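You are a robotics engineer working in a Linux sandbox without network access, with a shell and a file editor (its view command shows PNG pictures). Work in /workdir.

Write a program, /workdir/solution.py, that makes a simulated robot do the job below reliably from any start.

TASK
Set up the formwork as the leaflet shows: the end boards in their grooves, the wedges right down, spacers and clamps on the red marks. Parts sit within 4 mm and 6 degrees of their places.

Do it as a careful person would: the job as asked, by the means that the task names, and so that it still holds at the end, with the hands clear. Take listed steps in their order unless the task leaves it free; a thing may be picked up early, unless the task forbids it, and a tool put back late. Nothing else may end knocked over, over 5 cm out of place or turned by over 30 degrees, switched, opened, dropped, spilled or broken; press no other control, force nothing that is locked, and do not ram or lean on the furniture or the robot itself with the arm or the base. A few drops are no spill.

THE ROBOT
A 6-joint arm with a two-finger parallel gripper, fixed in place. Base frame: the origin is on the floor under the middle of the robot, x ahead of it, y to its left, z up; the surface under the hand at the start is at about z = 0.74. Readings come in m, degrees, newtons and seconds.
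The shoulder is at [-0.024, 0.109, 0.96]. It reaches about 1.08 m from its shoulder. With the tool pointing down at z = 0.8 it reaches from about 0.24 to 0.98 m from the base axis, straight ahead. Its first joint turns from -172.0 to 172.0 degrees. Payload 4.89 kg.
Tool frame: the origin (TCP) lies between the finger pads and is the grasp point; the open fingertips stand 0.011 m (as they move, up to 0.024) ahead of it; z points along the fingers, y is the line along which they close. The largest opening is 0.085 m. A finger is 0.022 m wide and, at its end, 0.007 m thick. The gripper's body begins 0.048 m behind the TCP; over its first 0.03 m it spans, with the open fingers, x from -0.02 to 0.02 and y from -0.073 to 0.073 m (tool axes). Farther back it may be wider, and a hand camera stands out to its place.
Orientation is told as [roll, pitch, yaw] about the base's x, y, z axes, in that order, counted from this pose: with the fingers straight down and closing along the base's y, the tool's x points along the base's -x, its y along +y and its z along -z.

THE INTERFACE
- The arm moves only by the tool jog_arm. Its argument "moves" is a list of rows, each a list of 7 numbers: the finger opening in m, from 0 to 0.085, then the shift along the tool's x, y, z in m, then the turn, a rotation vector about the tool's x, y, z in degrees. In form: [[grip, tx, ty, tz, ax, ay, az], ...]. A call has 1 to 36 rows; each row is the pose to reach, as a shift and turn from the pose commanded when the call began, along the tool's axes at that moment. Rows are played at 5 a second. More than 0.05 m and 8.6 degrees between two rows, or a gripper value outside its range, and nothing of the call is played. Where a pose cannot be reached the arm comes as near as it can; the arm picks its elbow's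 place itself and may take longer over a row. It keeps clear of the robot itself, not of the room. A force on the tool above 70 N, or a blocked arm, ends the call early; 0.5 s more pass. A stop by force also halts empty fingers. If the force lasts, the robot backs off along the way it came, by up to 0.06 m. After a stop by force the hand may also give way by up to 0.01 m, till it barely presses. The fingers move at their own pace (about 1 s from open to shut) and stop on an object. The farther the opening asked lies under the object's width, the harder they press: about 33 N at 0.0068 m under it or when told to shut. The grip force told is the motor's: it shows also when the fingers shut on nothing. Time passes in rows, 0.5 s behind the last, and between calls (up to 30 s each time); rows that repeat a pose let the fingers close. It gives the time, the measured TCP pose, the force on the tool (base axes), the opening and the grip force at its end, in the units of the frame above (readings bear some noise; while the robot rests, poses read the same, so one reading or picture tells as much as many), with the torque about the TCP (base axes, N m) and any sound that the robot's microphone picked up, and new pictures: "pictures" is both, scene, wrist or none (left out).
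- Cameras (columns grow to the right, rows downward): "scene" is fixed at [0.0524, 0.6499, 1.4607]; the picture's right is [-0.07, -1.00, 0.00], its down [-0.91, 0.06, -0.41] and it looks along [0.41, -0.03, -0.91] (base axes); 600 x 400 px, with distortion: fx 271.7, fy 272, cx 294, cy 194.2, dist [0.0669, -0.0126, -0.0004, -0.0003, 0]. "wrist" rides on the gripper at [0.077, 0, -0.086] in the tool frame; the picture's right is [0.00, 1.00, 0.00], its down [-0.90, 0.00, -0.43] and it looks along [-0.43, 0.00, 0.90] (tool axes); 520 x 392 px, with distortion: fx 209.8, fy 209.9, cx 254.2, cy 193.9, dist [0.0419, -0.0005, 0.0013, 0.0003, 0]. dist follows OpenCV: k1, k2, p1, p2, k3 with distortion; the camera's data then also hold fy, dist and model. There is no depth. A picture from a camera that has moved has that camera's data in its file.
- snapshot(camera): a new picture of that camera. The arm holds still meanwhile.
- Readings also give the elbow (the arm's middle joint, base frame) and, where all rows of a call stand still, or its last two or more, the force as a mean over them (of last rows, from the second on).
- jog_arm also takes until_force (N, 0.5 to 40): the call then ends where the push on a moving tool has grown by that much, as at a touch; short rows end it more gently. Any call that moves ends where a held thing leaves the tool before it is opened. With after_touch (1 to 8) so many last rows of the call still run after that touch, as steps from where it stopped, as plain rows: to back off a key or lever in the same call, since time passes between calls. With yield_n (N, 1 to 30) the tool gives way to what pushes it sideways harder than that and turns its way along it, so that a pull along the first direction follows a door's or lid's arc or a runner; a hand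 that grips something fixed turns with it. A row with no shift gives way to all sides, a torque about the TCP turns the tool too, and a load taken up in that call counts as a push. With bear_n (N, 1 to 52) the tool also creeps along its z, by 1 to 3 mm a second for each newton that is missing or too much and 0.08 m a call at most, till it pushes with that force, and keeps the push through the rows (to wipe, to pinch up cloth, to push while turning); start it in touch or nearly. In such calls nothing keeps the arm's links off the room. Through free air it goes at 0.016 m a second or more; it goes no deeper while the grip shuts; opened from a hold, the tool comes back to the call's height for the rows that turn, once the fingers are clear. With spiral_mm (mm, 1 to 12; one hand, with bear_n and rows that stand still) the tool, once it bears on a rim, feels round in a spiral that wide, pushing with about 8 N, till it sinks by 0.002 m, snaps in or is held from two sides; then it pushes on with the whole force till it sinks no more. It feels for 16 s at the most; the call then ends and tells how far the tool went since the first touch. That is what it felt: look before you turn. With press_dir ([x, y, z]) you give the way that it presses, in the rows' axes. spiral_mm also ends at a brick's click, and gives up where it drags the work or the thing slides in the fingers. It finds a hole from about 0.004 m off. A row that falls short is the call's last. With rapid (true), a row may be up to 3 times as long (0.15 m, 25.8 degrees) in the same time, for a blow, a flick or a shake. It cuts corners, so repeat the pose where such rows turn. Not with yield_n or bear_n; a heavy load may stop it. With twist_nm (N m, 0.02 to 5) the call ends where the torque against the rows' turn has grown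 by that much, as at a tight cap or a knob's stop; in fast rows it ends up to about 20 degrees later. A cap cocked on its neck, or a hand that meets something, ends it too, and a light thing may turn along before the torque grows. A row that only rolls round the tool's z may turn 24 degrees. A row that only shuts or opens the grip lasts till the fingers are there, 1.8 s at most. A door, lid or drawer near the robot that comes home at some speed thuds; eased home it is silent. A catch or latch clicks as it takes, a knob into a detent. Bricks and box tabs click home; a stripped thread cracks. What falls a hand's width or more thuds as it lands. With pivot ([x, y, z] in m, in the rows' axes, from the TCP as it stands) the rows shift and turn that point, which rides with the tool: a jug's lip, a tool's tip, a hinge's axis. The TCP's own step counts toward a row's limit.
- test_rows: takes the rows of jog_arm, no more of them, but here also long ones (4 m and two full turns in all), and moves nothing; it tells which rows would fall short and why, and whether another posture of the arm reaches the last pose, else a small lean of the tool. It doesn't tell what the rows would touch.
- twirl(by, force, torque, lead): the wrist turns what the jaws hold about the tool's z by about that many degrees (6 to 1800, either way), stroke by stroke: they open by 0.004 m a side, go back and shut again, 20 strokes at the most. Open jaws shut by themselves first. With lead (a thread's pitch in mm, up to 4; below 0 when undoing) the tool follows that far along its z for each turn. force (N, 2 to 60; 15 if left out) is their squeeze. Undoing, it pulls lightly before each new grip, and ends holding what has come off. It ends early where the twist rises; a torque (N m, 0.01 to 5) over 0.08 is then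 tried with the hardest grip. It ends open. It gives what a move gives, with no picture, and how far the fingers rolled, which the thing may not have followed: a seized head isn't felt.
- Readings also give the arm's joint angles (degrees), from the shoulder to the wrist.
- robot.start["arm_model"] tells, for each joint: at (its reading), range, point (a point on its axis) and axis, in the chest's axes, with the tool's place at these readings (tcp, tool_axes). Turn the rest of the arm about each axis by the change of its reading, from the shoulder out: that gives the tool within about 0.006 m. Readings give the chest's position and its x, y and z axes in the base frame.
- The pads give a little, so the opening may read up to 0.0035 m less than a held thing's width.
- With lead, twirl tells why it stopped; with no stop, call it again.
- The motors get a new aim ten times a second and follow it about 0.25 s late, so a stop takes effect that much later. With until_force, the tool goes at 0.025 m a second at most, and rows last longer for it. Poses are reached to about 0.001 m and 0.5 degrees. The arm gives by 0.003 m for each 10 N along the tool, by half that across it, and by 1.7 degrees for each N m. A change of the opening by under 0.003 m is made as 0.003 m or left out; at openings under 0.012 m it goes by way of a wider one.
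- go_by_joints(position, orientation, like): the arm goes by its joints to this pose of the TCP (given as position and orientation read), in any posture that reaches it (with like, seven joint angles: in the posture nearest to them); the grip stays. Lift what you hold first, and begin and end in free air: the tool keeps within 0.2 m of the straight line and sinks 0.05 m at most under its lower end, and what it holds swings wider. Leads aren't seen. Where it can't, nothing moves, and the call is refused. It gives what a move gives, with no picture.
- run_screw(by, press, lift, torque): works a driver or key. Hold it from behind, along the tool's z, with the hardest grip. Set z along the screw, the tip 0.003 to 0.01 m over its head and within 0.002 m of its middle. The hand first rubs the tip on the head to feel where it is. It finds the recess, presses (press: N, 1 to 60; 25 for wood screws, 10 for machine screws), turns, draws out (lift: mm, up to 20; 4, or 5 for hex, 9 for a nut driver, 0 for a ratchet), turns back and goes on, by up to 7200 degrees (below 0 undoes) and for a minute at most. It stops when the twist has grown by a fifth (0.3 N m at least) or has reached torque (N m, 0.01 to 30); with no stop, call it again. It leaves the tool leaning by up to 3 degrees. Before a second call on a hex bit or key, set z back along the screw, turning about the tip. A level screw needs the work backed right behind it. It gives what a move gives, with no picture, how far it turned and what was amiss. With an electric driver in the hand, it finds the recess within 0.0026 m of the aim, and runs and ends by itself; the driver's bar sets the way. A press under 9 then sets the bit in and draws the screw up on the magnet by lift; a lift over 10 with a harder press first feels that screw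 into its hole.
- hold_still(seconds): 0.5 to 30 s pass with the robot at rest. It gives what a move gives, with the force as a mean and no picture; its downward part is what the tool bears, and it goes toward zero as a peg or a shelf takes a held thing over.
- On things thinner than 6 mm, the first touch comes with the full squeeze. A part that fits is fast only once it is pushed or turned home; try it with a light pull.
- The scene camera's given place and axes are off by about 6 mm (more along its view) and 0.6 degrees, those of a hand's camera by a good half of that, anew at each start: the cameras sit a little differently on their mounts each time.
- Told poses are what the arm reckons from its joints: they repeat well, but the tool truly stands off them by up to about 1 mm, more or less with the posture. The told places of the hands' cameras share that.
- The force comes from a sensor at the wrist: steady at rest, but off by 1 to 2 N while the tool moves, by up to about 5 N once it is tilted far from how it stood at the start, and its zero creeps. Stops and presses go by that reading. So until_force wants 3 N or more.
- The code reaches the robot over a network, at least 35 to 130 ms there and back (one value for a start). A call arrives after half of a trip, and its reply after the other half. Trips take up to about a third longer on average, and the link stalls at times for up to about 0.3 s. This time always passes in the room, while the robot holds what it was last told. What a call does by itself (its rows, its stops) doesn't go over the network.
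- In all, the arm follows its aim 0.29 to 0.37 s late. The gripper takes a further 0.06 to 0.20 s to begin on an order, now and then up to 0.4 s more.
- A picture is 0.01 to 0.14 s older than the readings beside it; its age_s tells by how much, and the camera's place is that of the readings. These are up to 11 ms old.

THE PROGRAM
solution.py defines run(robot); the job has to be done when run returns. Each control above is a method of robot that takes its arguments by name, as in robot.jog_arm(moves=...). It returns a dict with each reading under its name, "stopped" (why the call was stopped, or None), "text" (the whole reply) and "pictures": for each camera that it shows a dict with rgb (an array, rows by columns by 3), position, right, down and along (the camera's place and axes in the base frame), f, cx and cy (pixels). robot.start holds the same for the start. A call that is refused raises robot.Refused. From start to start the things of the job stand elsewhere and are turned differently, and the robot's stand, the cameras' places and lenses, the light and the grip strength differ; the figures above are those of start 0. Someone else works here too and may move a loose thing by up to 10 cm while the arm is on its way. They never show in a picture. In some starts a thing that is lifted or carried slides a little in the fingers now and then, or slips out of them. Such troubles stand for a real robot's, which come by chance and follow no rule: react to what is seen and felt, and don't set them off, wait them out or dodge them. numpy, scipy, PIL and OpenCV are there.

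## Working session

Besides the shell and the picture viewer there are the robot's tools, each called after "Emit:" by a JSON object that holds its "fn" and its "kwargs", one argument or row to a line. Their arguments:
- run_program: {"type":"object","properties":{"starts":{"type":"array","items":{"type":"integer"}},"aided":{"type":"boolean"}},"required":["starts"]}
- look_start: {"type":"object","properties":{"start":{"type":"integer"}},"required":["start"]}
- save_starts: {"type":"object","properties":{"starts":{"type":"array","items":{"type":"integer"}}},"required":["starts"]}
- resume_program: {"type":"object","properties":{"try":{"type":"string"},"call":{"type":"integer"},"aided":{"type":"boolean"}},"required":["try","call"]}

Start 0 reads:
clock: 0.0
position: [0.2882, 0.346, 1.0579]
orientation: [0.0, 0.0, 0.1]
force: [0.0, 0.0, 0.0]
ft_torque: [0.0, 0.0, 0.0]
width: 0.0851
grip_force: 0.1
joint angles: [37.8, -12.6, 0.0, 113.6, 101.0, 90.0, 37.7]
elbow: [-0.0168, -0.0509, 1.3748]
chest position: [0.0, 0.0001, 0.96]
chest axes: [[1.0, 0.0, 0.0], [0.0, 1.0, 0.0], [0.0, 0.0, 1.0]]
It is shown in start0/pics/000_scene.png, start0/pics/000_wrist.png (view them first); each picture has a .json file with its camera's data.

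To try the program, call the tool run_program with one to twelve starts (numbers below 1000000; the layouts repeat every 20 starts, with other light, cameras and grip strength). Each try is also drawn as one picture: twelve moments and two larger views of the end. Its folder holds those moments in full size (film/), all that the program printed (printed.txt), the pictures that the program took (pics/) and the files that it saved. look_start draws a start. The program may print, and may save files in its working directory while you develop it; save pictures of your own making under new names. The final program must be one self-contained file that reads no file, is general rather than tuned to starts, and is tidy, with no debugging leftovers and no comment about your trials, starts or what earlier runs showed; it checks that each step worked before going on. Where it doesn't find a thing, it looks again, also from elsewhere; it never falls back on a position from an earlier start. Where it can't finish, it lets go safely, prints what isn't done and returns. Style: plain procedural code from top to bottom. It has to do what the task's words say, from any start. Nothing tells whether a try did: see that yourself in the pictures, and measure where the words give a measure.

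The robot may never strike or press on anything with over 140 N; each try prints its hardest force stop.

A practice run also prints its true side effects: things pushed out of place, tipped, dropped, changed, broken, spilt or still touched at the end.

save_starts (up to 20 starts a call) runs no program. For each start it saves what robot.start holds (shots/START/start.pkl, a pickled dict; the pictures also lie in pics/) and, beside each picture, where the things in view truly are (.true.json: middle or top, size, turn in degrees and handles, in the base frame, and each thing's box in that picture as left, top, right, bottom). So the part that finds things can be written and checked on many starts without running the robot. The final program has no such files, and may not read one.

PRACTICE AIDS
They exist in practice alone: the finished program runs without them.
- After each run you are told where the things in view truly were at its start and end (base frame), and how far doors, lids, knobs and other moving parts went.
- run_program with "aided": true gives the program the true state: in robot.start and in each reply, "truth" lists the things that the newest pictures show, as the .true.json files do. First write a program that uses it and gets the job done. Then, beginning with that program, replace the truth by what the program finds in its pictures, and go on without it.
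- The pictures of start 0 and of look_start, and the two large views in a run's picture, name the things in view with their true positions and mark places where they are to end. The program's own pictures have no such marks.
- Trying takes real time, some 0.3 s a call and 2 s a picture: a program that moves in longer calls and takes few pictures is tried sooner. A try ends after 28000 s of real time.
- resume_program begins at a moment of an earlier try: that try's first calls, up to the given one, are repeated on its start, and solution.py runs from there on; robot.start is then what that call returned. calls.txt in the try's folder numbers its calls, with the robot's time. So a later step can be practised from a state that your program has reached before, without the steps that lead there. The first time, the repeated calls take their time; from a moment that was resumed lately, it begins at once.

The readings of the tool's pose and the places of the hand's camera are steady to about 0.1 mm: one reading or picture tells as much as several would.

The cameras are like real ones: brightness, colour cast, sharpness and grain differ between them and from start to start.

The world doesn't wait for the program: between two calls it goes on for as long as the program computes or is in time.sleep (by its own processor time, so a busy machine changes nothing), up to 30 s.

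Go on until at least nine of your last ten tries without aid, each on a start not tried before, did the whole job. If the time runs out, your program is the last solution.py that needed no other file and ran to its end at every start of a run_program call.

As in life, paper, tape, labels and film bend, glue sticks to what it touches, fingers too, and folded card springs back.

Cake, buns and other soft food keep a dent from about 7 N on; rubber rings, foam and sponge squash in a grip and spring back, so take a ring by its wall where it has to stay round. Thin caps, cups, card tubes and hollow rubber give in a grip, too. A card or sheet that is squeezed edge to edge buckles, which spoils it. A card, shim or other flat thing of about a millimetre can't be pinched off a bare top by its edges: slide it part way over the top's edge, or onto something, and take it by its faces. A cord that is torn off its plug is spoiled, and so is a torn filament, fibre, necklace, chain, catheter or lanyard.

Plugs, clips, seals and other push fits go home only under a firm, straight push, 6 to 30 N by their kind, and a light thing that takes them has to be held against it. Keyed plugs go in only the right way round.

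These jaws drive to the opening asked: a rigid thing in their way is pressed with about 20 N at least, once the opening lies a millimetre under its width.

```bash
cd /workdir; ls -laR . | head -50; cat start0/pics/*.json
```

```text
.:
total 16
drwxr-xr-x  4 agent agent 4096 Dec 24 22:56 .
drwxr-xr-x 22 root  root  4096 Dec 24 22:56 ..
drwxr-xr-x  2 agent agent 4096 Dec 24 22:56 pics
drwxr-xr-x  3 agent agent 4096 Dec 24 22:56 start0

./pics:
total 8
drwxr-xr-x 2 agent agent 4096 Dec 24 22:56 .
drwxr-xr-x 4 agent agent 4096 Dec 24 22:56 ..

./start0:
total 12
drwxr-xr-x 3 agent agent 4096 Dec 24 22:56 .
drwxr-xr-x 4 agent agent 4096 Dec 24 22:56 ..
drwxr-xr-x 2 agent agent 4096 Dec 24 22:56 pics

./start0/pics:
total 712
drwxr-xr-x 2 agent agent   4096 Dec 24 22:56 .
drwxr-xr-x 3 agent agent   4096 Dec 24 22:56 ..
-rw-r--r-- 1 agent agent    278 Jan  1  1970 000_scene.json
-rw-r--r-- 1 agent agent 377594 Jan  1  1970 000_scene.png
-rw-r--r-- 1 agent agent    269 Jan  1  1970 000_wrist.json
-rw-r--r-- 1 agent agent 327742 Jan  1  1970 000_wrist.png
{"position": [0.0524, 0.6499, 1.4607], "right": [-0.066, -0.9978, 0.0], "down": [-0.9082, 0.0601, -0.4141], "along": [0.4132, -0.0273, -0.9102], "f": 271.7, "cx": 294.0, "cy": 194.2, "fy": 272.0, "dist": [0.0669, -0.0126, -0.0004, -0.0003, 0], "model": "radial", "age_s": 0.074}{"position": [0.2109, 0.3465, 1.1436], "right": [0.0, 1.0, 0.0005], "down": [0.9025, -0.0001, 0.4307], "along": [0.4307, 0.0005, -0.9025], "f": 209.8, "cx": 254.2, "cy": 193.9, "fy": 209.9, "dist": [0.0419, -0.0005, 0.0013, 0.0003, 0], "model": "radial", "age_s": 0.07}
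```

View /workdir/start0/pics/000_scene.png

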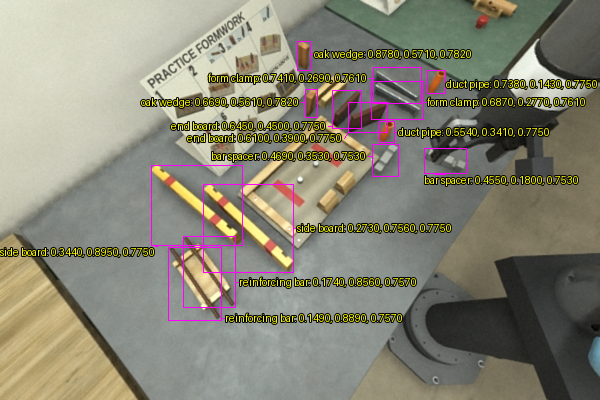

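View /workdir/start0/pics/000_wrist.png

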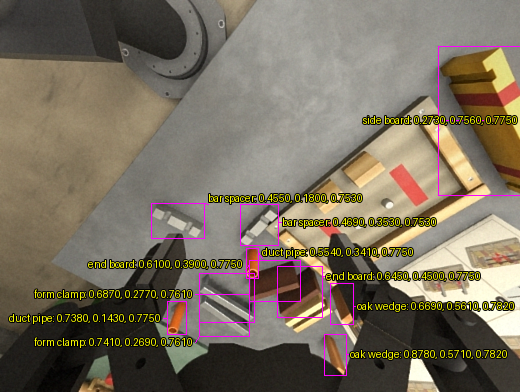

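Emit:
{"fn": "save_starts", "kwargs": {
  "starts": [0,1,2,3,4,5,6,7,8,9,10,11,12,13,14,15,16,17,18,19]
}}

```text
shots/0: start.pkl, pics/000_scene.true.json, pics/000_wrist.true.json
shots/1: start.pkl, pics/000_scene.true.json, pics/000_wrist.true.json
shots/2: start.pkl, pics/000_scene.true.json, pics/000_wrist.true.json
shots/3: start.pkl, pics/000_scene.true.json, pics/000_wrist.true.json
shots/4: start.pkl, pics/000_scene.true.json, pics/000_wrist.true.json
shots/5: start.pkl, pics/000_scene.true.json, pics/000_wrist.true.json
shots/6: start.pkl, pics/000_scene.true.json, pics/000_wrist.true.json
shots/7: start.pkl, pics/000_scene.true.json, pics/000_wrist.true.json
shots/8: start.pkl, pics/000_scene.true.json, pics/000_wrist.true.json
shots/9: start.pkl, pics/000_scene.true.json, pics/000_wrist.true.json
shots/10: start.pkl, pics/000_scene.true.json, pics/000_wrist.true.json
shots/11: start.pkl, pics/000_scene.true.json, pics/000_wrist.true.json
shots/12: start.pkl, pics/000_scene.true.json, pics/000_wrist.true.json
shots/13: start.pkl, pics/000_scene.true.json, pics/000_wrist.true.json
shots/14: start.pkl, pics/000_scene.true.json, pics/000_wrist.true.json
shots/15: start.pkl, pics/000_scene.true.json, pics/000_wrist.true.json
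shots/16: start.pkl, pics/000_scene.true.json, pics/000_wrist.true.json
shots/17: start.pkl, pics/000_scene.true.json, pics/000_wrist.true.json
shots/18: start.pkl, pics/000_scene.true.json, pics/000_wrist.true.json
shots/19: start.pkl, pics/000_scene.true.json, pics/000_wrist.true.json
```

Emit:
{"fn": "look_start", "kwargs": {
  "start": 1
}}

```text
clock: 0.0
position: [0.5841, -0.1741, 1.0535]
orientation: [0.0, 0.0, 0.1]
force: [0.0, 0.0, 0.0]
ft_torque: [0.0, 0.0, 0.0]
width: 0.0853
grip_force: 0.1
joint angles: [-32.4, 7.2, 0.0, 95.5, 102.7, 90.0, -32.5]
elbow: [0.109, -0.0231, 1.382]
chest position: [0.0, -0.0, 0.9601]
chest axes: [[1.0, 0.0004, 0.0], [-0.0004, 1.0, 0.0], [0.0, 0.0, 1.0]]
pictures: runs/002_start1/pics/000_scene.png, runs/002_start1/pics/000_wrist.png
```

```bash
cd /workdir; ls -R shots/0; cat shots/0/pics/000_scene.true.json; echo; python3 -c "
import pickle
d=pickle.load(open('shots/0/start.pkl','rb'))
for k,v in d.items():
    if k=='pictures':
        for c,p in v.items():
            print(c,{a:(b if a!='rgb' else b.shape) for a,b in p.items()})
    else: print(k,':',v)
"; nproc; free -g; python3 -c "import cv2,scipy,numpy;print(cv2.__version__,scipy.__version__,numpy.__version__)"; pip list 2>/dev/null
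```

```text
shots/0:
pics
start.pkl

shots/0/pics:
000_scene.json
000_scene.png
000_scene.true.json
000_wrist.json
000_wrist.png
000_wrist.true.json
{"time_s": 0.0, "things": [{"name": "side board", "centre": [0.273, 0.756, 0.775], "size": [0.3, 0.021, 0.07], "yaw": 45.0, "tilt": 0, "foot_top_z": [0.74, 0.81], "box": [203, 184, 293, 272]}, {"name": "end board", "centre": [0.61, 0.39, 0.775], "size": [0.015, 0.115, 0.07], "yaw": 23.0, "tilt": 0, "foot_top_z": [0.74, 0.81], "box": [348, 102, 387, 132]}, {"name": "oak wedge", "centre": [0.669, 0.561, 0.782], "size": [0.035, 0.02, 0.085], "yaw": 147.0, "tilt": 0, "foot_top_z": [0.74, 0.825], "box": [305, 89, 317, 117]}, {"name": "bar spacer", "centre": [0.455, 0.18, 0.753], "size": [0.102, 0.022, 0.027], "yaw": 57.0, "tilt": 0, "foot_top_z": [0.74, 0.767], "box": [424, 148, 466, 173]}, {"name": "reinforcing bar", "centre": [0.149, 0.889, 0.757], "size": [0.01, 0.01, 0.215], "yaw": -52.0, "tilt": 90, "foot_top_z": [0.751, 0.762], "box": [168, 247, 221, 320]}, {"name": "duct pipe", "centre": [0.554, 0.341, 0.775], "size": [0.025, 0.025, 0.07], "yaw": 18.0, "tilt": 0, "foot_top_z": [0.74, 0.81], "box": [379, 121, 394, 142]}, {"name": "form clamp", "centre": [0.687, 0.277, 0.761], "size": [0.02, 0.162, 0.042], "yaw": -42.0, "tilt": 0, "foot_top_z": [0.74, 0.782], "box": [371, 81, 423, 119]}, {"name": "side board", "centre": [0.344, 0.895, 0.775], "size": [0.3, 0.021, 0.07], "yaw": 48.0, "tilt": 0, "foot_top_z": [0.74, 0.81], "box": [151, 165, 242, 245]}, {"name": "end board", "centre": [0.645, 0.45, 0.775], "size": [0.015, 0.115, 0.07], "yaw": 47.0, "tilt": 0, "foot_top_z": [0.74, 0.81], "box": [332, 90, 361, 128]}, {"name": "oak wedge", "centre": [0.878, 0.571, 0.782], "size": [0.035, 0.02, 0.085], "yaw": -133.0, "tilt": 0, "foot_top_z":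 [0.74, 0.825], "box": [297, 41, 310, 70]}, {"name": "bar spacer", "centre": [0.469, 0.353, 0.753], "size": [0.102, 0.022, 0.027], "yaw": -40.0, "tilt": 0, "foot_top_z": [0.74, 0.767], "box": [372, 144, 398, 176]}, {"name": "reinforcing bar", "centre": [0.174, 0.856, 0.757], "size": [0.01, 0.01, 0.215], "yaw": -52.0, "tilt": 90, "foot_top_z": [0.751, 0.762], "box": [183, 236, 235, 307]}, {"name": "duct pipe", "centre": [0.738, 0.143, 0.775], "size": [0.025, 0.025, 0.07], "yaw": 109.0, "tilt": 0, "foot_top_z": [0.74, 0.81], "box": [427, 70, 445, 93]}, {"name": "form clamp", "centre": [0.741, 0.269, 0.761], "size": [0.02, 0.162, 0.042], "yaw": -48.0, "tilt": 0, "foot_top_z": [0.74, 0.782], "box": [373, 67, 421, 103]}]}
stopped : None
text : clock: 0.0
position: [0.2882, 0.346, 1.0579]
orientation: [0.0, 0.0, 0.1]
force: [0.0, 0.0, 0.0]
ft_torque: [0.0, 0.0, 0.0]
width: 0.0851
grip_force: 0.1
joint angles: [37.8, -12.6, 0.0, 113.6, 101.0, 90.0, 37.7]
elbow: [-0.0168, -0.0509, 1.3748]
chest position: [0.0, 0.0001, 0.96]
chest axes: [[1.0, 0.0, 0.0], [0.0, 1.0, 0.0], [0.0, 0.0, 1.0]]
clock : 0.0
position : [0.2882, 0.346, 1.0579]
orientation : [0.0, 0.0, 0.1]
force : [0.0, 0.0, 0.0]
ft_torque : [0.0, 0.0, 0.0]
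width : 0.0851
grip_force : 0.1
joint angles : [37.8, -12.6, 0.0, 113.6, 101.0, 90.0, 37.7]
elbow : [-0.0168, -0.0509, 1.3748]
chest position : [0.0, 0.0001, 0.96]
chest axes : [[1.0, 0.0, 0.0], [0.0, 1.0, 0.0], [0.0, 0.0, 1.0]]
scene {'position': array([0.0524, 0.6499, 1.4607]), 'right': array([-0.066 , -0.9978,  0.    ]), 'down': array([-0.9082,  0.0601, -0.4141]), 'along': array([ 0.4132, -0.0273, -0.9102]), 'f': 271.7, 'cx': 294.0, 'cy': 194.2, 'fy': 272.0, 'dist': array([ 0.0669, -0.0126, -0.0004, -0.0003,  0.    ]), 'model': 'radial', 'age_s': 0.074, 'rgb': (400, 600, 3)}
wrist {'position': array([0.2109, 0.3465, 1.1436]), 'right': array([0.e+00, 1.e+00, 5.e-04]), 'down': array([ 9.025e-01, -1.000e-04,  4.307e-01]), 'along': array([ 4.307e-01,  5.000e-04, -9.025e-01]), 'f': 209.8, 'cx': 254.2, 'cy': 193.9, 'fy': 209.9, 'dist': array([ 0.0419, -0.0005,  0.0013,  0.0003,  0.    ]), 'model': 'radial', 'age_s': 0.07, 'rgb': (392, 520, 3)}
arm_model : {'at': [37.76, -12.57, 0.0, 113.6, 101.02, 90.02, 37.69], 'range': [[-170.0, 170.0], [-95.0, 112.0], [0.0, 0.0], [2.0, 164.0], [-66.0, 273.0], [-170.0, 170.0], [-175.0, 175.0]], 'point': [[0.06, 0.0, 0.0], [-0.0245, 0.1091, 0.0], [-0.0245, 0.1091, 0.0], [-0.0174, -0.0511, 0.4148], [0.2868, 0.1845, 0.3398], [0.209, 0.2849, 0.3398], [0.2881, 0.3461, 0.2398]], 'axis': [[0.0, 0.0, 1.0], [-0.6123, 0.7906, 0.0], [0.0, 0.0, 0.0], [-0.6123, 0.7906, 0.0], [0.6123, -0.7906, 0.0], [-0.7906, -0.6123, 0.0002], [0.0, -0.0003, -1.0]], 'slides': [False, False, False, False, False, False, False], 'tcp': [0.2881, 0.3461, 0.0978], 'tool_axes': [[-1.0, -0.0011, 0.0], [-0.0011, 1.0, -0.0003], [0.0, -0.0003, -1.0]]}
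2
               total        used        free      shared  buff/cache   available
Mem:               3           0           3           0           0           3
Swap:              0           0           0
4.12.0 1.16.1 2.3.5
```

View /workdir/runs/002_start1/pics/000_scene.png

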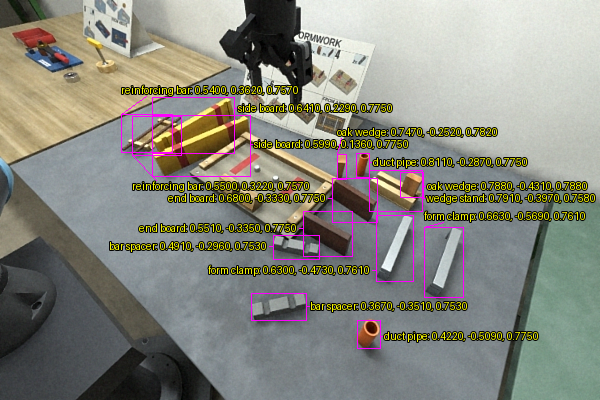

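View /workdir/runs/002_start1/pics/000_wrist.png

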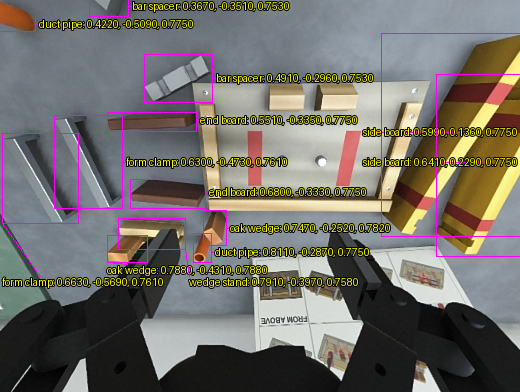

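```bash
cd /workdir; mkdir -p v; python3 -c "
import cv2,numpy as np
for g in range(4):
    ims=[]
    for s in range(g*6,min(20,g*6+6)):
        im=cv2.imread(f'shots/{s}/pics/000_scene.png'); im=cv2.resize(im,(600,400)); cv2.putText(im,str(s),(5,25),0,1,(0,0,255),2); ims.append(im)
    while len(ims)<6: ims.append(np.zeros_like(ims[0]))
    cv2.imwrite(f'v/sc{g}.png',np.vstack([np.hstack(ims[:3]),np.hstack(ims[3:])]))
for s in range(20):
    import pickle
    d=pickle.load(open(f'shots/{s}/start.pkl','rb'))
    p=d['pictures']
    print(s,d['position'],d['orientation'],p['scene']['position'],p['scene']['along'],p['scene']['f'],p['scene']['rgb'].shape,p['wrist']['f'],p['wrist']['rgb'].shape,np.round(p['wrist']['position']-d['position'],3),p['wrist']['along'],d['chest position'])
"
```

```text
0 [0.2882, 0.346, 1.0579] [0.0, 0.0, 0.1] [0.0524 0.6499 1.4607] [ 0.4132 -0.0273 -0.9102] 271.7 (400, 600, 3) 209.8 (392, 520, 3) [-0.077  0.001  0.086] [ 4.307e-01  5.000e-04 -9.025e-01] [0.0, 0.0001, 0.96]
1 [0.5841, -0.1741, 1.0535] [0.0, 0.0, 0.1] [ 0.2231 -0.4975  1.3012] [ 0.5325  0.4207 -0.7345] 273.5 (400, 600, 3) 209.8 (392, 520, 3) [-0.078 -0.     0.086] [ 0.4308 -0.     -0.9025] [0.0, -0.0, 0.9601]
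2 [0.3452, 0.3714, 1.0926] [0.0, 0.0, 0.1] [0.051  0.6509 1.2998] [ 0.173   0.1534 -0.9729] 199.4 (400, 600, 3) 209.8 (392, 520, 3) [-0.076 -0.     0.086] [ 0.4317  0.0024 -0.902 ] [-0.0001, -0.0001, 0.9599]
3 [0.6019, 0.1087, 1.074] [0.0, 0.1, 0.1] [0.2221 0.4993 1.4601] [ 0.3569 -0.1283 -0.9253] 212.7 (400, 600, 3) 209.8 (392, 520, 3) [-0.077 -0.001  0.086] [ 4.297e-01 -7.000e-04 -9.030e-01] [-0.0001, -0.0001, 0.96]
4 [0.5512, 0.1575, 1.0108] [0.0, 0.0, 0.1] [ 0.2219 -0.4971  1.4613] [ 0.3163  0.5084 -0.8009] 287.3 (400, 600, 3) 209.8 (392, 520, 3) [-0.077 -0.     0.086] [ 0.4299 -0.0013 -0.9028] [0.0001, 0.0002, 0.96]
5 [0.5428, 0.1404, 1.0264] [0.1, 0.0, 0.0] [0.0527 0.5007 1.4603] [ 0.4558  0.119  -0.8821] 275.5 (400, 600, 3) 209.8 (392, 520, 3) [-0.077  0.     0.086] [ 0.4299  0.0026 -0.9029] [0.0001, 0.0001, 0.9599]
6 [0.1434, 0.4168, 1.0271] [0.0, 0.0, 0.0] [0.0525 0.6485 1.301 ] [ 0.4278 -0.2676 -0.8634] 278.2 (400, 600, 3) 209.8 (392, 520, 3) [-0.076 -0.001  0.086] [ 4.290e-01  6.000e-04 -9.033e-01] [-0.0001, -0.0, 0.9599]
7 [0.4464, 0.3766, 1.0883] [0.0, 0.1, 0.0] [0.0527 0.6509 1.3004] [ 0.459   0.1598 -0.8739] 199.4 (400, 600, 3) 209.8 (392, 520, 3) [-0.076  0.     0.086] [ 4.282e-01 -6.000e-04 -9.036e-01] [-0.0002, 0.0001, 0.9599]
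8 [0.5696, 0.2779, 1.0099] [0.0, 0.0, 0.0] [0.0528 0.5007 1.4609] [ 0.4738  0.1285 -0.8712] 232.4 (400, 600, 3) 209.8 (392, 520, 3) [-0.076 -0.     0.086] [ 0.4313 -0.0023 -0.9022] [0.0001, 0.0001, 0.96]
9 [0.6369, 0.0856, 1.0677] [0.0, 0.0, 0.0] [0.0538 0.5    1.4611] [ 0.6599  0.0025 -0.7513] 227.6 (400, 600, 3) 209.8 (392, 520, 3) [-0.076 -0.     0.086] [ 4.318e-01 -4.000e-04 -9.020e-01] [-0.0, -0.0001, 0.9599]
10 [0.4026, 0.2534, 1.0956] [0.1, -0.2, 0.1] [ 0.4028 -0.4964  1.3019] [ 0.4843  0.6148 -0.6225] 226.7 (400, 600, 3) 209.8 (392, 520, 3) [-0.078 -0.001  0.086] [ 4.334e-01  8.000e-04 -9.012e-01] [-0.0, 0.0001, 0.96]
11 [0.6017, -0.0102, 1.0598] [0.0, 0.0, 0.1] [0.2228 0.6465 1.4618] [ 0.4765 -0.6048 -0.638 ] 317.1 (400, 600, 3) 209.8 (392, 520, 3) [-0.077  0.001  0.086] [ 0.4311  0.0019 -0.9022] [-0.0001, 0.0001, 0.9601]
12 [0.1413, 0.5404, 1.0975] [-0.1, 0.1, -0.1] [0.2221 0.5015 1.4603] [ 0.3545  0.2608 -0.8979] 250.6 (400, 600, 3) 209.8 (392, 520, 3) [-0.076  0.001  0.086] [ 0.4304 -0.0025 -0.9026] [0.0001, -0.0, 0.9601]
13 [0.3587, 0.2714, 1.085] [0.1, -0.1, 0.0] [ 0.2213 -0.4958  1.3015] [ 0.2137  0.7082 -0.6729] 224.5 (400, 600, 3) 209.8 (392, 520, 3) [-0.076 -0.001  0.086] [ 0.4305  0.0026 -0.9026] [-0.0001, -0.0, 0.96]
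14 [0.4775, 0.424, 1.1034] [0.0, 0.0, 0.0] [0.0532 0.5002 1.4611] [ 0.5392  0.0279 -0.8417] 277.2 (400, 600, 3) 209.8 (392, 520, 3) [-0.077  0.001  0.086] [ 0.4312  0.0013 -0.9023] [-0.0001, 0.0001, 0.96]
15 [0.583, 0.1172, 1.0094] [0.0, 0.1, 0.0] [ 0.0539 -0.4983  1.4621] [ 0.6701  0.2961 -0.6806] 302.7 (400, 600, 3) 209.8 (392, 520, 3) [-0.077 -0.001  0.086] [ 0.4291 -0.001  -0.9032] [-0.0001, 0.0001, 0.9598]
16 [0.5595, 0.0324, 1.0171] [0.0, 0.1, 0.0] [0.402  0.6465 1.3013] [ 0.3344 -0.603  -0.7242] 288.1 (400, 600, 3) 209.8 (392, 520, 3) [-0.076  0.001  0.086] [ 0.428   0.0013 -0.9038] [-0.0001, 0.0, 0.9601]
17 [0.3065, 0.3722, 1.1065] [0.0, 0.0, -0.1] [0.3997 0.6486 1.3003] [-0.0406 -0.2372 -0.9706] 199.4 (400, 600, 3) 209.8 (392, 520, 3) [-0.077 -0.001  0.086] [ 0.4292 -0.0018 -0.9032] [0.0001, 0.0001, 0.9598]
18 [0.5686, -0.1565, 1.0049] [0.0, 0.0, 0.1] [0.2233 0.4986 1.4608] [ 0.5612 -0.2435 -0.791 ] 298.8 (400, 600, 3) 209.8 (392, 520, 3) [-0.078  0.     0.086] [ 4.312e-01  2.000e-04 -9.023e-01] [0.0, 0.0001, 0.96]
19 [0.5348, 0.3452, 1.0256] [0.0, 0.1, 0.1] [ 0.0539 -0.4977  1.4622] [ 0.6586  0.3793 -0.65  ] 269.6 (400, 600, 3) 209.8 (392, 520, 3) [-0.077 -0.     0.086] [ 0.4283  0.0029 -0.9036] [-0.0, 0.0001, 0.9598]
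```

View /workdir/v/sc0.png

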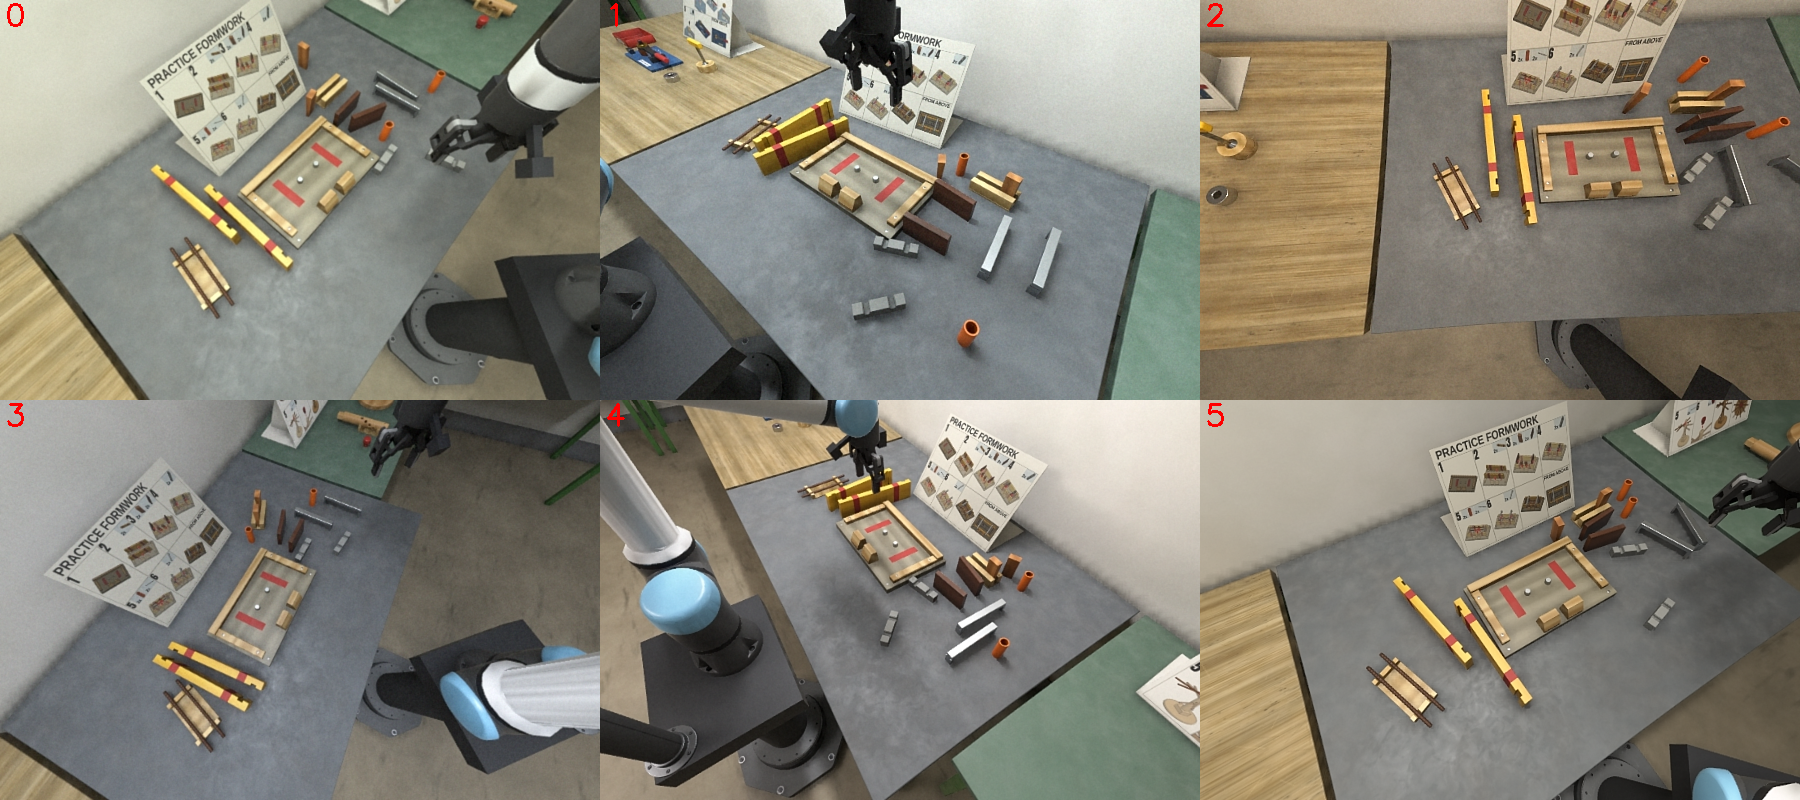

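View /workdir/v/sc1.png

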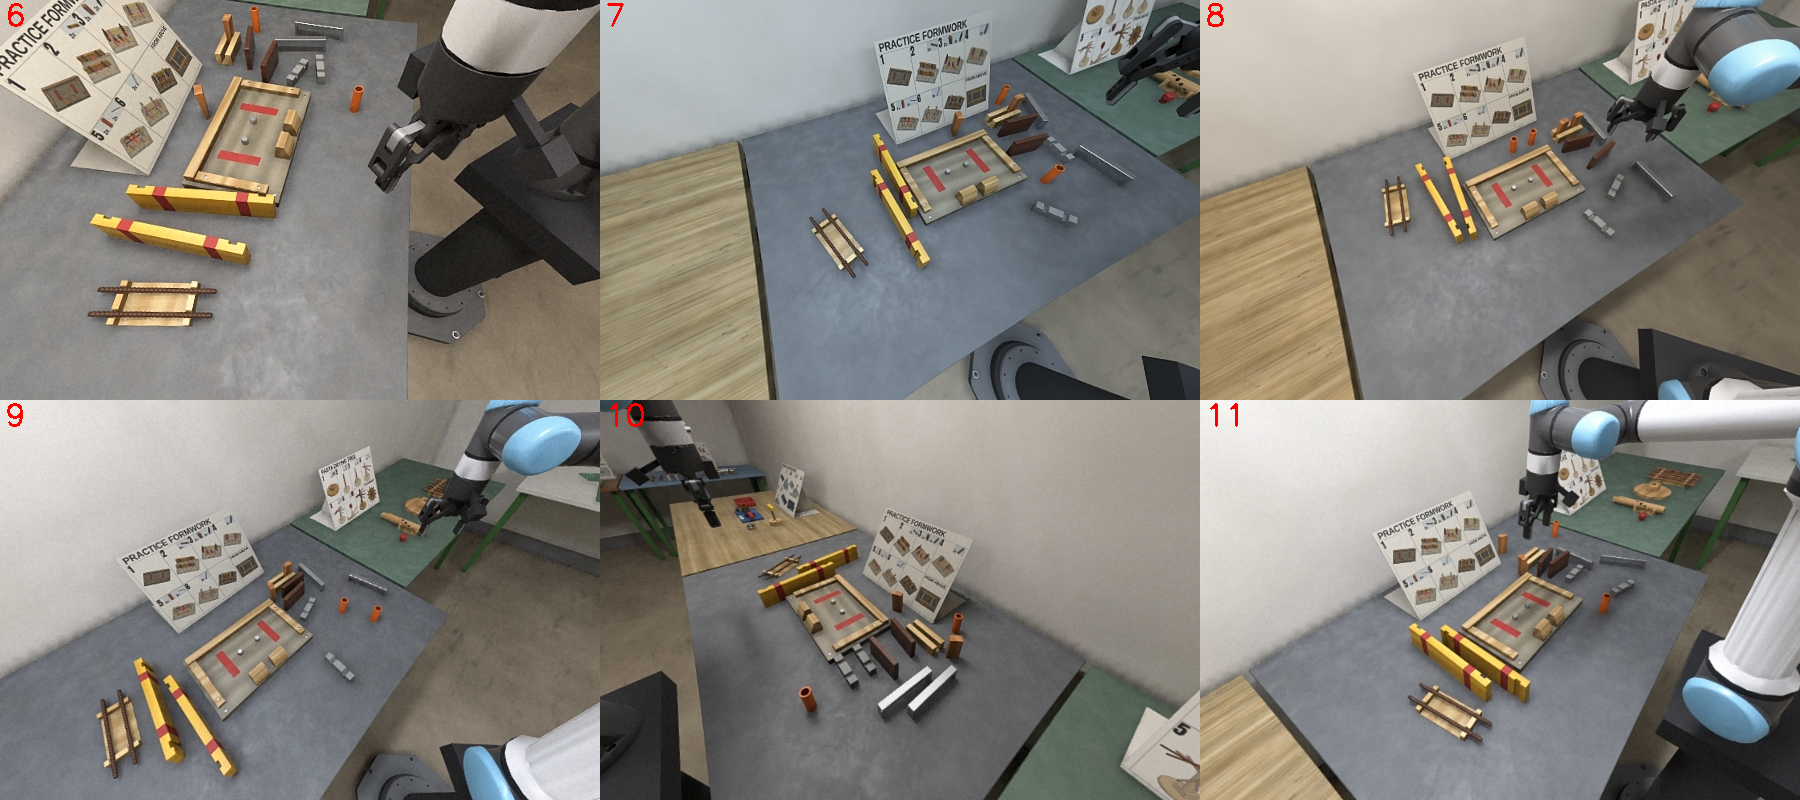

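View /workdir/v/sc2.png

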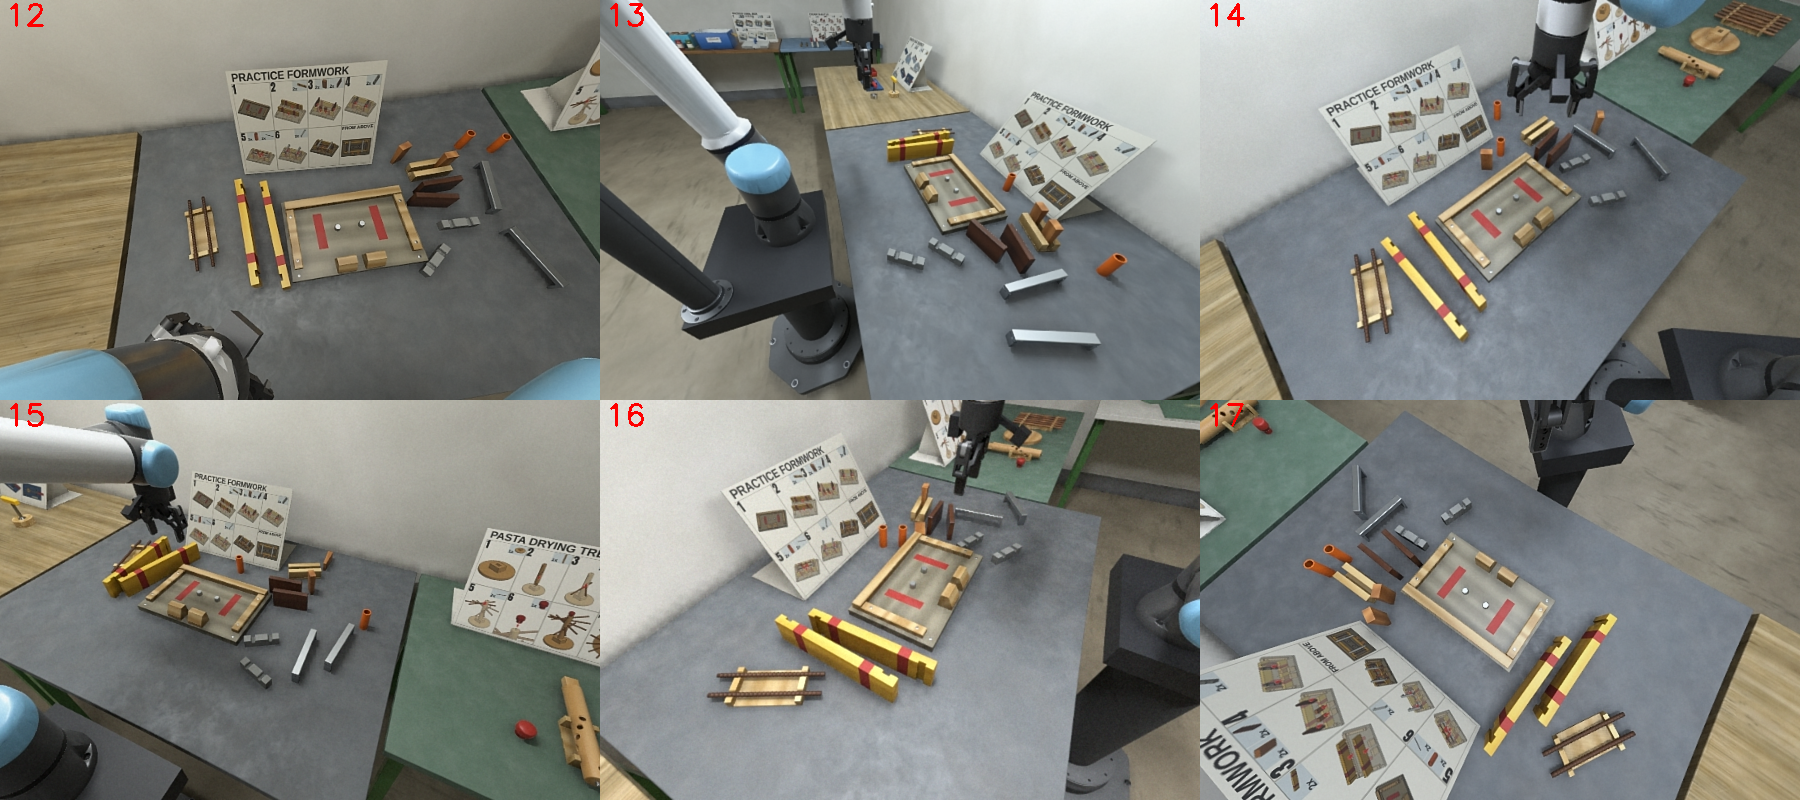

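```bash
cd /workdir; python3 -c "
import json,numpy as np
for s in range(20):
    T={}
    for c in ['scene','wrist']:
        for t in json.load(open(f'shots/{s}/pics/000_{c}.true.json'))['things']:
            T[(t['name'],tuple(t['centre']))]=t
    print(s,len(T),' | '.join(f\"{k[0].split()[0][:5]} {k[1][0]:.2f},{k[1][1]:.2f},{k[1][2]:.3f} {T[k]['yaw']:.0f}\" for k in sorted(T)))
names={}
for s in range(20):
    for c in ['scene','wrist']:
        for t in json.load(open(f'shots/{s}/pics/000_{c}.true.json'))['things']:
            names.setdefault(t['name'],set()).add((tuple(t['size']),t['tilt'],tuple(t['foot_top_z']),tuple(sorted(t.keys()))))
for k,v in names.items(): print(k,v)
"
```

```text
0 14 bar 0.46,0.18,0.753 57 | bar 0.47,0.35,0.753 -40 | duct 0.55,0.34,0.775 18 | duct 0.74,0.14,0.775 109 | end 0.61,0.39,0.775 23 | end 0.65,0.45,0.775 47 | form 0.69,0.28,0.761 -42 | form 0.74,0.27,0.761 -48 | oak 0.67,0.56,0.782 147 | oak 0.88,0.57,0.782 -133 | reinf 0.15,0.89,0.757 -52 | reinf 0.17,0.86,0.757 -52 | side 0.27,0.76,0.775 45 | side 0.34,0.90,0.775 48
1 15 bar 0.37,-0.35,0.753 -39 | bar 0.49,-0.30,0.753 -66 | duct 0.42,-0.51,0.775 -42 | duct 0.81,-0.29,0.775 147 | end 0.55,-0.34,0.775 3 | end 0.68,-0.33,0.775 -6 | form 0.63,-0.47,0.761 -83 | form 0.66,-0.57,0.761 -86 | oak 0.75,-0.25,0.782 30 | oak 0.79,-0.43,0.788 -95 | reinf 0.54,0.36,0.757 -75 | reinf 0.55,0.32,0.757 -75 | side 0.60,0.14,0.775 169 | side 0.64,0.23,0.775 3 | wedge 0.79,-0.40,0.758 -95
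2 14 bar 0.49,0.28,0.753 177 | bar 0.57,0.38,0.753 -5 | duct 0.77,0.31,0.775 125 | duct 0.82,0.55,0.775 17 | end 0.68,0.40,0.775 48 | end 0.70,0.43,0.775 54 | form 0.61,0.29,0.761 -47 | form 0.72,0.15,0.761 -5 | oak 0.62,0.62,0.782 -165 | oak 0.77,0.46,0.788 -50 | reinf 0.06,0.83,0.757 -20 | reinf 0.10,0.82,0.757 -20 | side 0.24,0.72,0.775 -132 | side 0.24,0.85,0.775 47
3 14 bar 0.63,0.16,0.753 128 | bar 0.65,0.31,0.753 134 | duct 0.77,0.49,0.775 77 | duct 0.86,0.19,0.775 -14 | end 0.70,0.32,0.775 47 | end 0.76,0.36,0.775 62 | form 0.77,0.22,0.761 -46 | form 0.79,0.08,0.761 -48 | oak 0.83,0.44,0.788 -21 | oak 0.90,0.41,0.788 -21 | reinf 0.23,0.81,0.757 -61 | reinf 0.25,0.78,0.757 -61 | side 0.31,0.75,0.775 45 | side 0.34,0.70,0.775 -132
4 16 bar 0.43,-0.14,0.753 -139 | bar 0.59,-0.08,0.753 103 | duct 0.64,-0.35,0.775 -173 | duct 0.86,-0.23,0.775 173 | end 0.65,-0.14,0.775 7 | end 0.73,-0.12,0.775 -9 | form 0.59,-0.30,0.761 -88 | form 0.67,-0.25,0.761 -91 | leafl 0.96,0.16,0.873 -87 | oak 0.80,-0.15,0.788 -89 | oak 0.86,-0.17,0.782 -66 | reinf 0.56,0.61,0.757 -87 | reinf 0.56,0.57,0.757 -87 | side 0.66,0.46,0.775 5 | side 0.69,0.38,0.775 176 | wedge 0.80,-0.12,0.758 -89
5 15 bar 0.47,0.15,0.753 149 | bar 0.67,0.24,0.753 -68 | duct 0.83,0.25,0.775 -135 | duct 0.90,0.27,0.775 -93 | end 0.68,0.32,0.775 35 | end 0.73,0.34,0.775 51 | form 0.73,0.14,0.761 152 | form 0.81,0.07,0.761 -67 | oak 0.67,0.46,0.782 -147 | oak 0.82,0.34,0.788 -43 | reinf 0.10,0.75,0.757 -23 | reinf 0.14,0.73,0.757 -23 | side 0.25,0.56,0.775 -130 | side 0.29,0.73,0.775 57 | wedge 0.80,0.36,0.758 -43
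6 14 bar 0.66,0.18,0.753 -31 | bar 0.68,0.25,0.753 -60 | duct 0.47,0.19,0.775 -10 | duct 0.95,0.24,0.775 -114 | end 0.73,0.31,0.775 43 | end 0.83,0.32,0.775 57 | form 0.78,0.17,0.761 -33 | form 0.81,0.08,0.761 -46 | oak 0.67,0.55,0.782 -17 | oak 0.91,0.35,0.788 -41 | reinf 0.24,0.83,0.757 -34 | reinf 0.28,0.81,0.757 -34 | side 0.35,0.74,0.775 46 | side 0.40,0.66,0.775 53
7 14 bar 0.44,0.30,0.753 79 | bar 0.70,0.28,0.753 -139 | duct 0.56,0.31,0.775 160 | duct 0.91,0.49,0.775 -22 | end 0.66,0.39,0.775 36 | end 0.75,0.42,0.775 36 | form 0.67,0.16,0.761 -37 | form 0.88,0.36,0.761 -63 | oak 0.68,0.63,0.782 30 | oak 0.83,0.45,0.788 -43 | reinf 0.14,0.86,0.757 -29 | reinf 0.18,0.84,0.757 -29 | side 0.27,0.72,0.775 -133 | side 0.41,0.77,0.775 43
8 15 bar 0.43,0.25,0.753 55 | bar 0.59,0.20,0.753 -18 | duct 0.66,0.59,0.775 175 | duct 0.72,0.53,0.775 -157 | end 0.70,0.26,0.775 57 | end 0.74,0.35,0.775 34 | form 0.65,0.08,0.761 -48 | form 0.85,0.30,0.761 -51 | oak 0.78,0.42,0.788 -44 | oak 0.83,0.37,0.788 -44 | reinf 0.30,0.93,0.757 -57 | reinf 0.32,0.89,0.757 -57 | side 0.35,0.77,0.775 48 | side 0.39,0.71,0.775 -143 | wedge 0.80,0.40,0.758 -44
9 14 bar 0.36,0.36,0.753 -138 | bar 0.59,0.45,0.753 -25 | duct 0.55,0.21,0.775 -157 | duct 0.59,0.32,0.775 -41 | end 0.64,0.51,0.775 52 | end 0.70,0.51,0.775 47 | form 0.71,0.20,0.761 -34 | form 0.76,0.44,0.761 -54 | oak 0.65,0.59,0.782 -155 | oak 0.77,0.54,0.788 -45 | reinf 0.19,0.99,0.757 -53 | reinf 0.21,0.95,0.757 -53 | side 0.21,0.76,0.775 -134 | side 0.25,0.88,0.775 38
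10 14 bar 0.52,-0.13,0.753 88 | bar 0.58,-0.13,0.753 87 | duct 0.41,-0.16,0.775 74 | duct 0.88,-0.22,0.775 -25 | end 0.62,-0.17,0.775 0 | end 0.71,-0.15,0.775 -7 | form 0.61,-0.28,0.761 -90 | form 0.66,-0.32,0.761 -87 | oak 0.79,-0.28,0.782 -42 | oak 0.79,-0.02,0.782 -65 | reinf 0.55,0.56,0.757 -60 | reinf 0.57,0.53,0.757 -60 | side 0.57,0.33,0.775 -174 | side 0.74,0.40,0.775 7
11 16 bar 0.42,-0.32,0.753 73 | bar 0.59,-0.30,0.753 -90 | duct 0.42,-0.18,0.775 137 | duct 0.81,-0.52,0.775 148 | end 0.66,-0.29,0.775 -4 | end 0.70,-0.27,0.775 9 | form 0.48,-0.47,0.761 114 | form 0.64,-0.38,0.761 -94 | leafl 0.96,0.02,0.873 -91 | oak 0.75,-0.18,0.782 -24 | oak 0.90,-0.26,0.782 55 | reinf 0.56,0.42,0.757 -82 | reinf 0.57,0.38,0.757 -82 | side 0.59,0.25,0.775 178 | side 0.66,0.30,0.775 -3 | wedge 0.77,-0.28,0.758 -90
12 14 bar 0.56,0.28,0.753 171 | bar 0.69,0.27,0.753 -48 | duct 0.97,0.37,0.775 -169 | duct 1.01,0.28,0.775 -154 | end 0.71,0.36,0.775 33 | end 0.76,0.37,0.775 46 | form 0.71,0.09,0.761 151 | form 0.85,0.25,0.761 121 | oak 0.80,0.51,0.782 -26 | oak 0.84,0.39,0.788 -43 | reinf 0.23,0.87,0.757 -38 | reinf 0.26,0.84,0.757 -38 | side 0.32,0.74,0.775 50 | side 0.36,0.68,0.775 -130
13 14 bar 0.36,-0.18,0.753 -35 | bar 0.47,-0.19,0.753 125 | duct 0.82,0.00,0.775 -126 | duct 0.84,-0.35,0.775 -6 | end 0.59,-0.20,0.775 14 | end 0.65,-0.24,0.775 -12 | form 0.58,-0.44,0.761 -108 | form 0.63,-0.33,0.761 -91 | oak 0.76,-0.23,0.788 -105 | oak 0.78,-0.17,0.788 -105 | reinf 0.73,0.46,0.757 -99 | reinf 0.74,0.50,0.757 -99 | side 0.59,0.31,0.775 176 | side 0.61,0.37,0.775 2
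14 14 bar 0.51,0.19,0.753 106 | bar 0.64,0.27,0.753 -62 | duct 0.68,0.51,0.775 -117 | duct 0.86,0.53,0.775 126 | end 0.67,0.32,0.775 52 | end 0.70,0.36,0.775 53 | form 0.67,0.03,0.761 111 | form 0.73,0.20,0.761 -45 | oak 0.62,0.55,0.782 90 | oak 0.79,0.18,0.782 177 | reinf 0.20,0.83,0.757 -65 | reinf 0.22,0.79,0.757 -65 | side 0.22,0.68,0.775 47 | side 0.29,0.64,0.775 43
15 15 bar 0.43,-0.22,0.753 72 | bar 0.54,-0.19,0.753 121 | duct 0.72,-0.45,0.775 -179 | duct 0.81,0.05,0.775 101 | end 0.71,-0.20,0.775 11 | end 0.76,-0.16,0.775 8 | form 0.54,-0.33,0.761 -87 | form 0.60,-0.41,0.761 83 | leafl 0.95,0.14,0.873 -87 | oak 0.81,-0.23,0.782 -142 | oak 0.99,-0.23,0.757 4 | reinf 0.69,0.49,0.757 -72 | reinf 0.71,0.45,0.757 -72 | side 0.65,0.38,0.775 4 | side 0.67,0.29,0.775 165
16 16 bar 0.44,-0.13,0.753 -118 | bar 0.56,-0.13,0.753 -113 | duct 0.74,-0.03,0.775 33 | duct 0.80,0.00,0.775 -148 | end 0.64,-0.18,0.775 24 | end 0.70,-0.18,0.775 4 | form 0.48,-0.40,0.761 -147 | form 0.58,-0.28,0.761 -83 | leafl 0.94,0.10,0.873 -90 | oak 0.73,-0.12,0.747 25 | oak 0.78,-0.27,0.788 -79 | reinf 0.74,0.55,0.757 -61 | reinf 0.76,0.51,0.757 -61 | side 0.61,0.37,0.775 -178 | side 0.67,0.42,0.775 -2 | wedge 0.77,-0.23,0.758 -79
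17 14 bar 0.45,0.23,0.753 -150 | bar 0.59,0.30,0.753 -42 | duct 0.79,0.33,0.775 -158 | duct 0.83,0.37,0.775 0 | end 0.61,0.34,0.775 39 | end 0.67,0.37,0.775 41 | form 0.67,0.22,0.761 -50 | form 0.73,0.12,0.761 0 | oak 0.66,0.47,0.782 77 | oak 0.68,0.53,0.782 -70 | reinf 0.22,0.92,0.757 -76 | reinf 0.23,0.88,0.757 -76 | side 0.21,0.72,0.775 41 | side 0.34,0.76,0.775 41
18 15 bar 0.43,0.04,0.753 63 | bar 0.56,-0.09,0.753 -103 | duct 0.45,-0.06,0.775 60 | duct 0.62,-0.42,0.775 21 | end 0.61,-0.09,0.775 9 | end 0.69,-0.11,0.775 -29 | form 0.50,-0.32,0.761 61 | form 0.62,-0.23,0.761 -93 | oak 0.77,0.11,0.782 -24 | oak 0.87,-0.15,0.782 123 | reinf 0.58,0.56,0.757 -76 | reinf 0.59,0.52,0.757 -76 | side 0.62,0.43,0.775 -3 | side 0.70,0.38,0.775 -175 | wedge 0.77,-0.13,0.758 -90
19 15 bar 0.64,0.49,0.750 -77 | bar 0.43,-0.11,0.753 -37 | bar 0.55,-0.16,0.753 -103 | duct 0.63,-0.39,0.775 152 | duct 0.86,-0.16,0.775 25 | end 0.63,-0.14,0.775 7 | end 0.68,-0.19,0.775 14 | form 0.50,-0.40,0.761 111 | form 0.59,-0.30,0.761 -71 | oak 0.74,-0.32,0.782 11 | oak 0.75,-0.12,0.788 -83 | reinf 0.64,0.51,0.757 -77 | reinf 0.65,0.47,0.757 -77 | side 0.57,0.39,0.775 3 | side 0.63,0.32,0.775 180
side board {((0.3, 0.021, 0.07), 0, (0.74, 0.81), ('centre', 'foot_top_z', 'name', 'size', 'tilt', 'yaw')), ((0.3, 0.021, 0.07), 0, (0.74, 0.81), ('box', 'centre', 'foot_top_z', 'name', 'size', 'tilt', 'yaw'))}
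end board {((0.015, 0.115, 0.07), 0, (0.74, 0.81), ('box', 'centre', 'foot_top_z', 'name', 'size', 'tilt', 'yaw'))}
oak wedge {((0.035, 0.02, 0.085), 0, (0.74, 0.825), ('box', 'centre', 'foot_top_z', 'name', 'size', 'tilt', 'yaw')), ((0.035, 0.02, 0.085), 90, (0.74, 0.775), ('box', 'centre', 'foot_top_z', 'name', 'size', 'tilt', 'yaw')), ((0.035, 0.02, 0.085), 87, (0.735, 0.76), ('box', 'centre', 'foot_top_z', 'name', 'size', 'tilt', 'yaw')), ((0.035, 0.02, 0.085), 0, (0.746, 0.831), ('box', 'centre', 'foot_top_z', 'name', 'size', 'tilt', 'yaw')), ((0.035, 0.02, 0.085), 0, (0.74, 0.825), ('centre', 'foot_top_z', 'name', 'size', 'tilt', 'yaw')), ((0.035, 0.02, 0.085), 90, (0.74, 0.775), ('centre', 'foot_top_z', 'name', 'size', 'tilt', 'yaw')), ((0.035, 0.02, 0.085), 0, (0.746, 0.831), ('centre', 'foot_top_z', 'name', 'size', 'tilt', 'yaw'))}
bar spacer {((0.102, 0.022, 0.027), 0, (0.74, 0.767), ('centre', 'foot_top_z', 'name', 'size', 'tilt', 'yaw')), ((0.102, 0.022, 0.027), 0, (0.74, 0.767), ('box', 'centre', 'foot_top_z', 'name', 'size', 'tilt', 'yaw'))}
reinforcing bar {((0.01, 0.01, 0.215), 90, (0.751, 0.762), ('box', 'centre', 'foot_top_z', 'name', 'size', 'tilt', 'yaw')), ((0.01, 0.01, 0.215), 90, (0.751, 0.762), ('centre', 'foot_top_z', 'name', 'size', 'tilt', 'yaw'))}
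duct pipe {((0.025, 0.025, 0.07), 0, (0.74, 0.81), ('centre', 'foot_top_z', 'name', 'size', 'tilt', 'yaw')), ((0.025, 0.025, 0.07), 0, (0.74, 0.81), ('box', 'centre', 'foot_top_z', 'name', 'size', 'tilt', 'yaw'))}
form clamp {((0.02, 0.162, 0.042), 0, (0.74, 0.782), ('centre', 'foot_top_z', 'name', 'size', 'tilt', 'yaw')), ((0.02, 0.162, 0.042), 0, (0.74, 0.782), ('box', 'centre', 'foot_top_z', 'name', 'size', 'tilt', 'yaw'))}
wedge stand {((0.12, 0.05, 0.036), 0, (0.74, 0.776), ('box', 'centre', 'foot_top_z', 'name', 'size', 'tilt', 'yaw'))}
leaflet {((0.42, 0.193, 0.265), 0, (0.74, 1.005), ('box', 'centre', 'foot_top_z', 'name', 'size', 'tilt', 'yaw'))}
bar rack {((0.074, 0.142, 0.02), 0, (0.74, 0.76), ('box', 'centre', 'foot_top_z', 'name', 'size', 'tilt', 'yaw'))}
```

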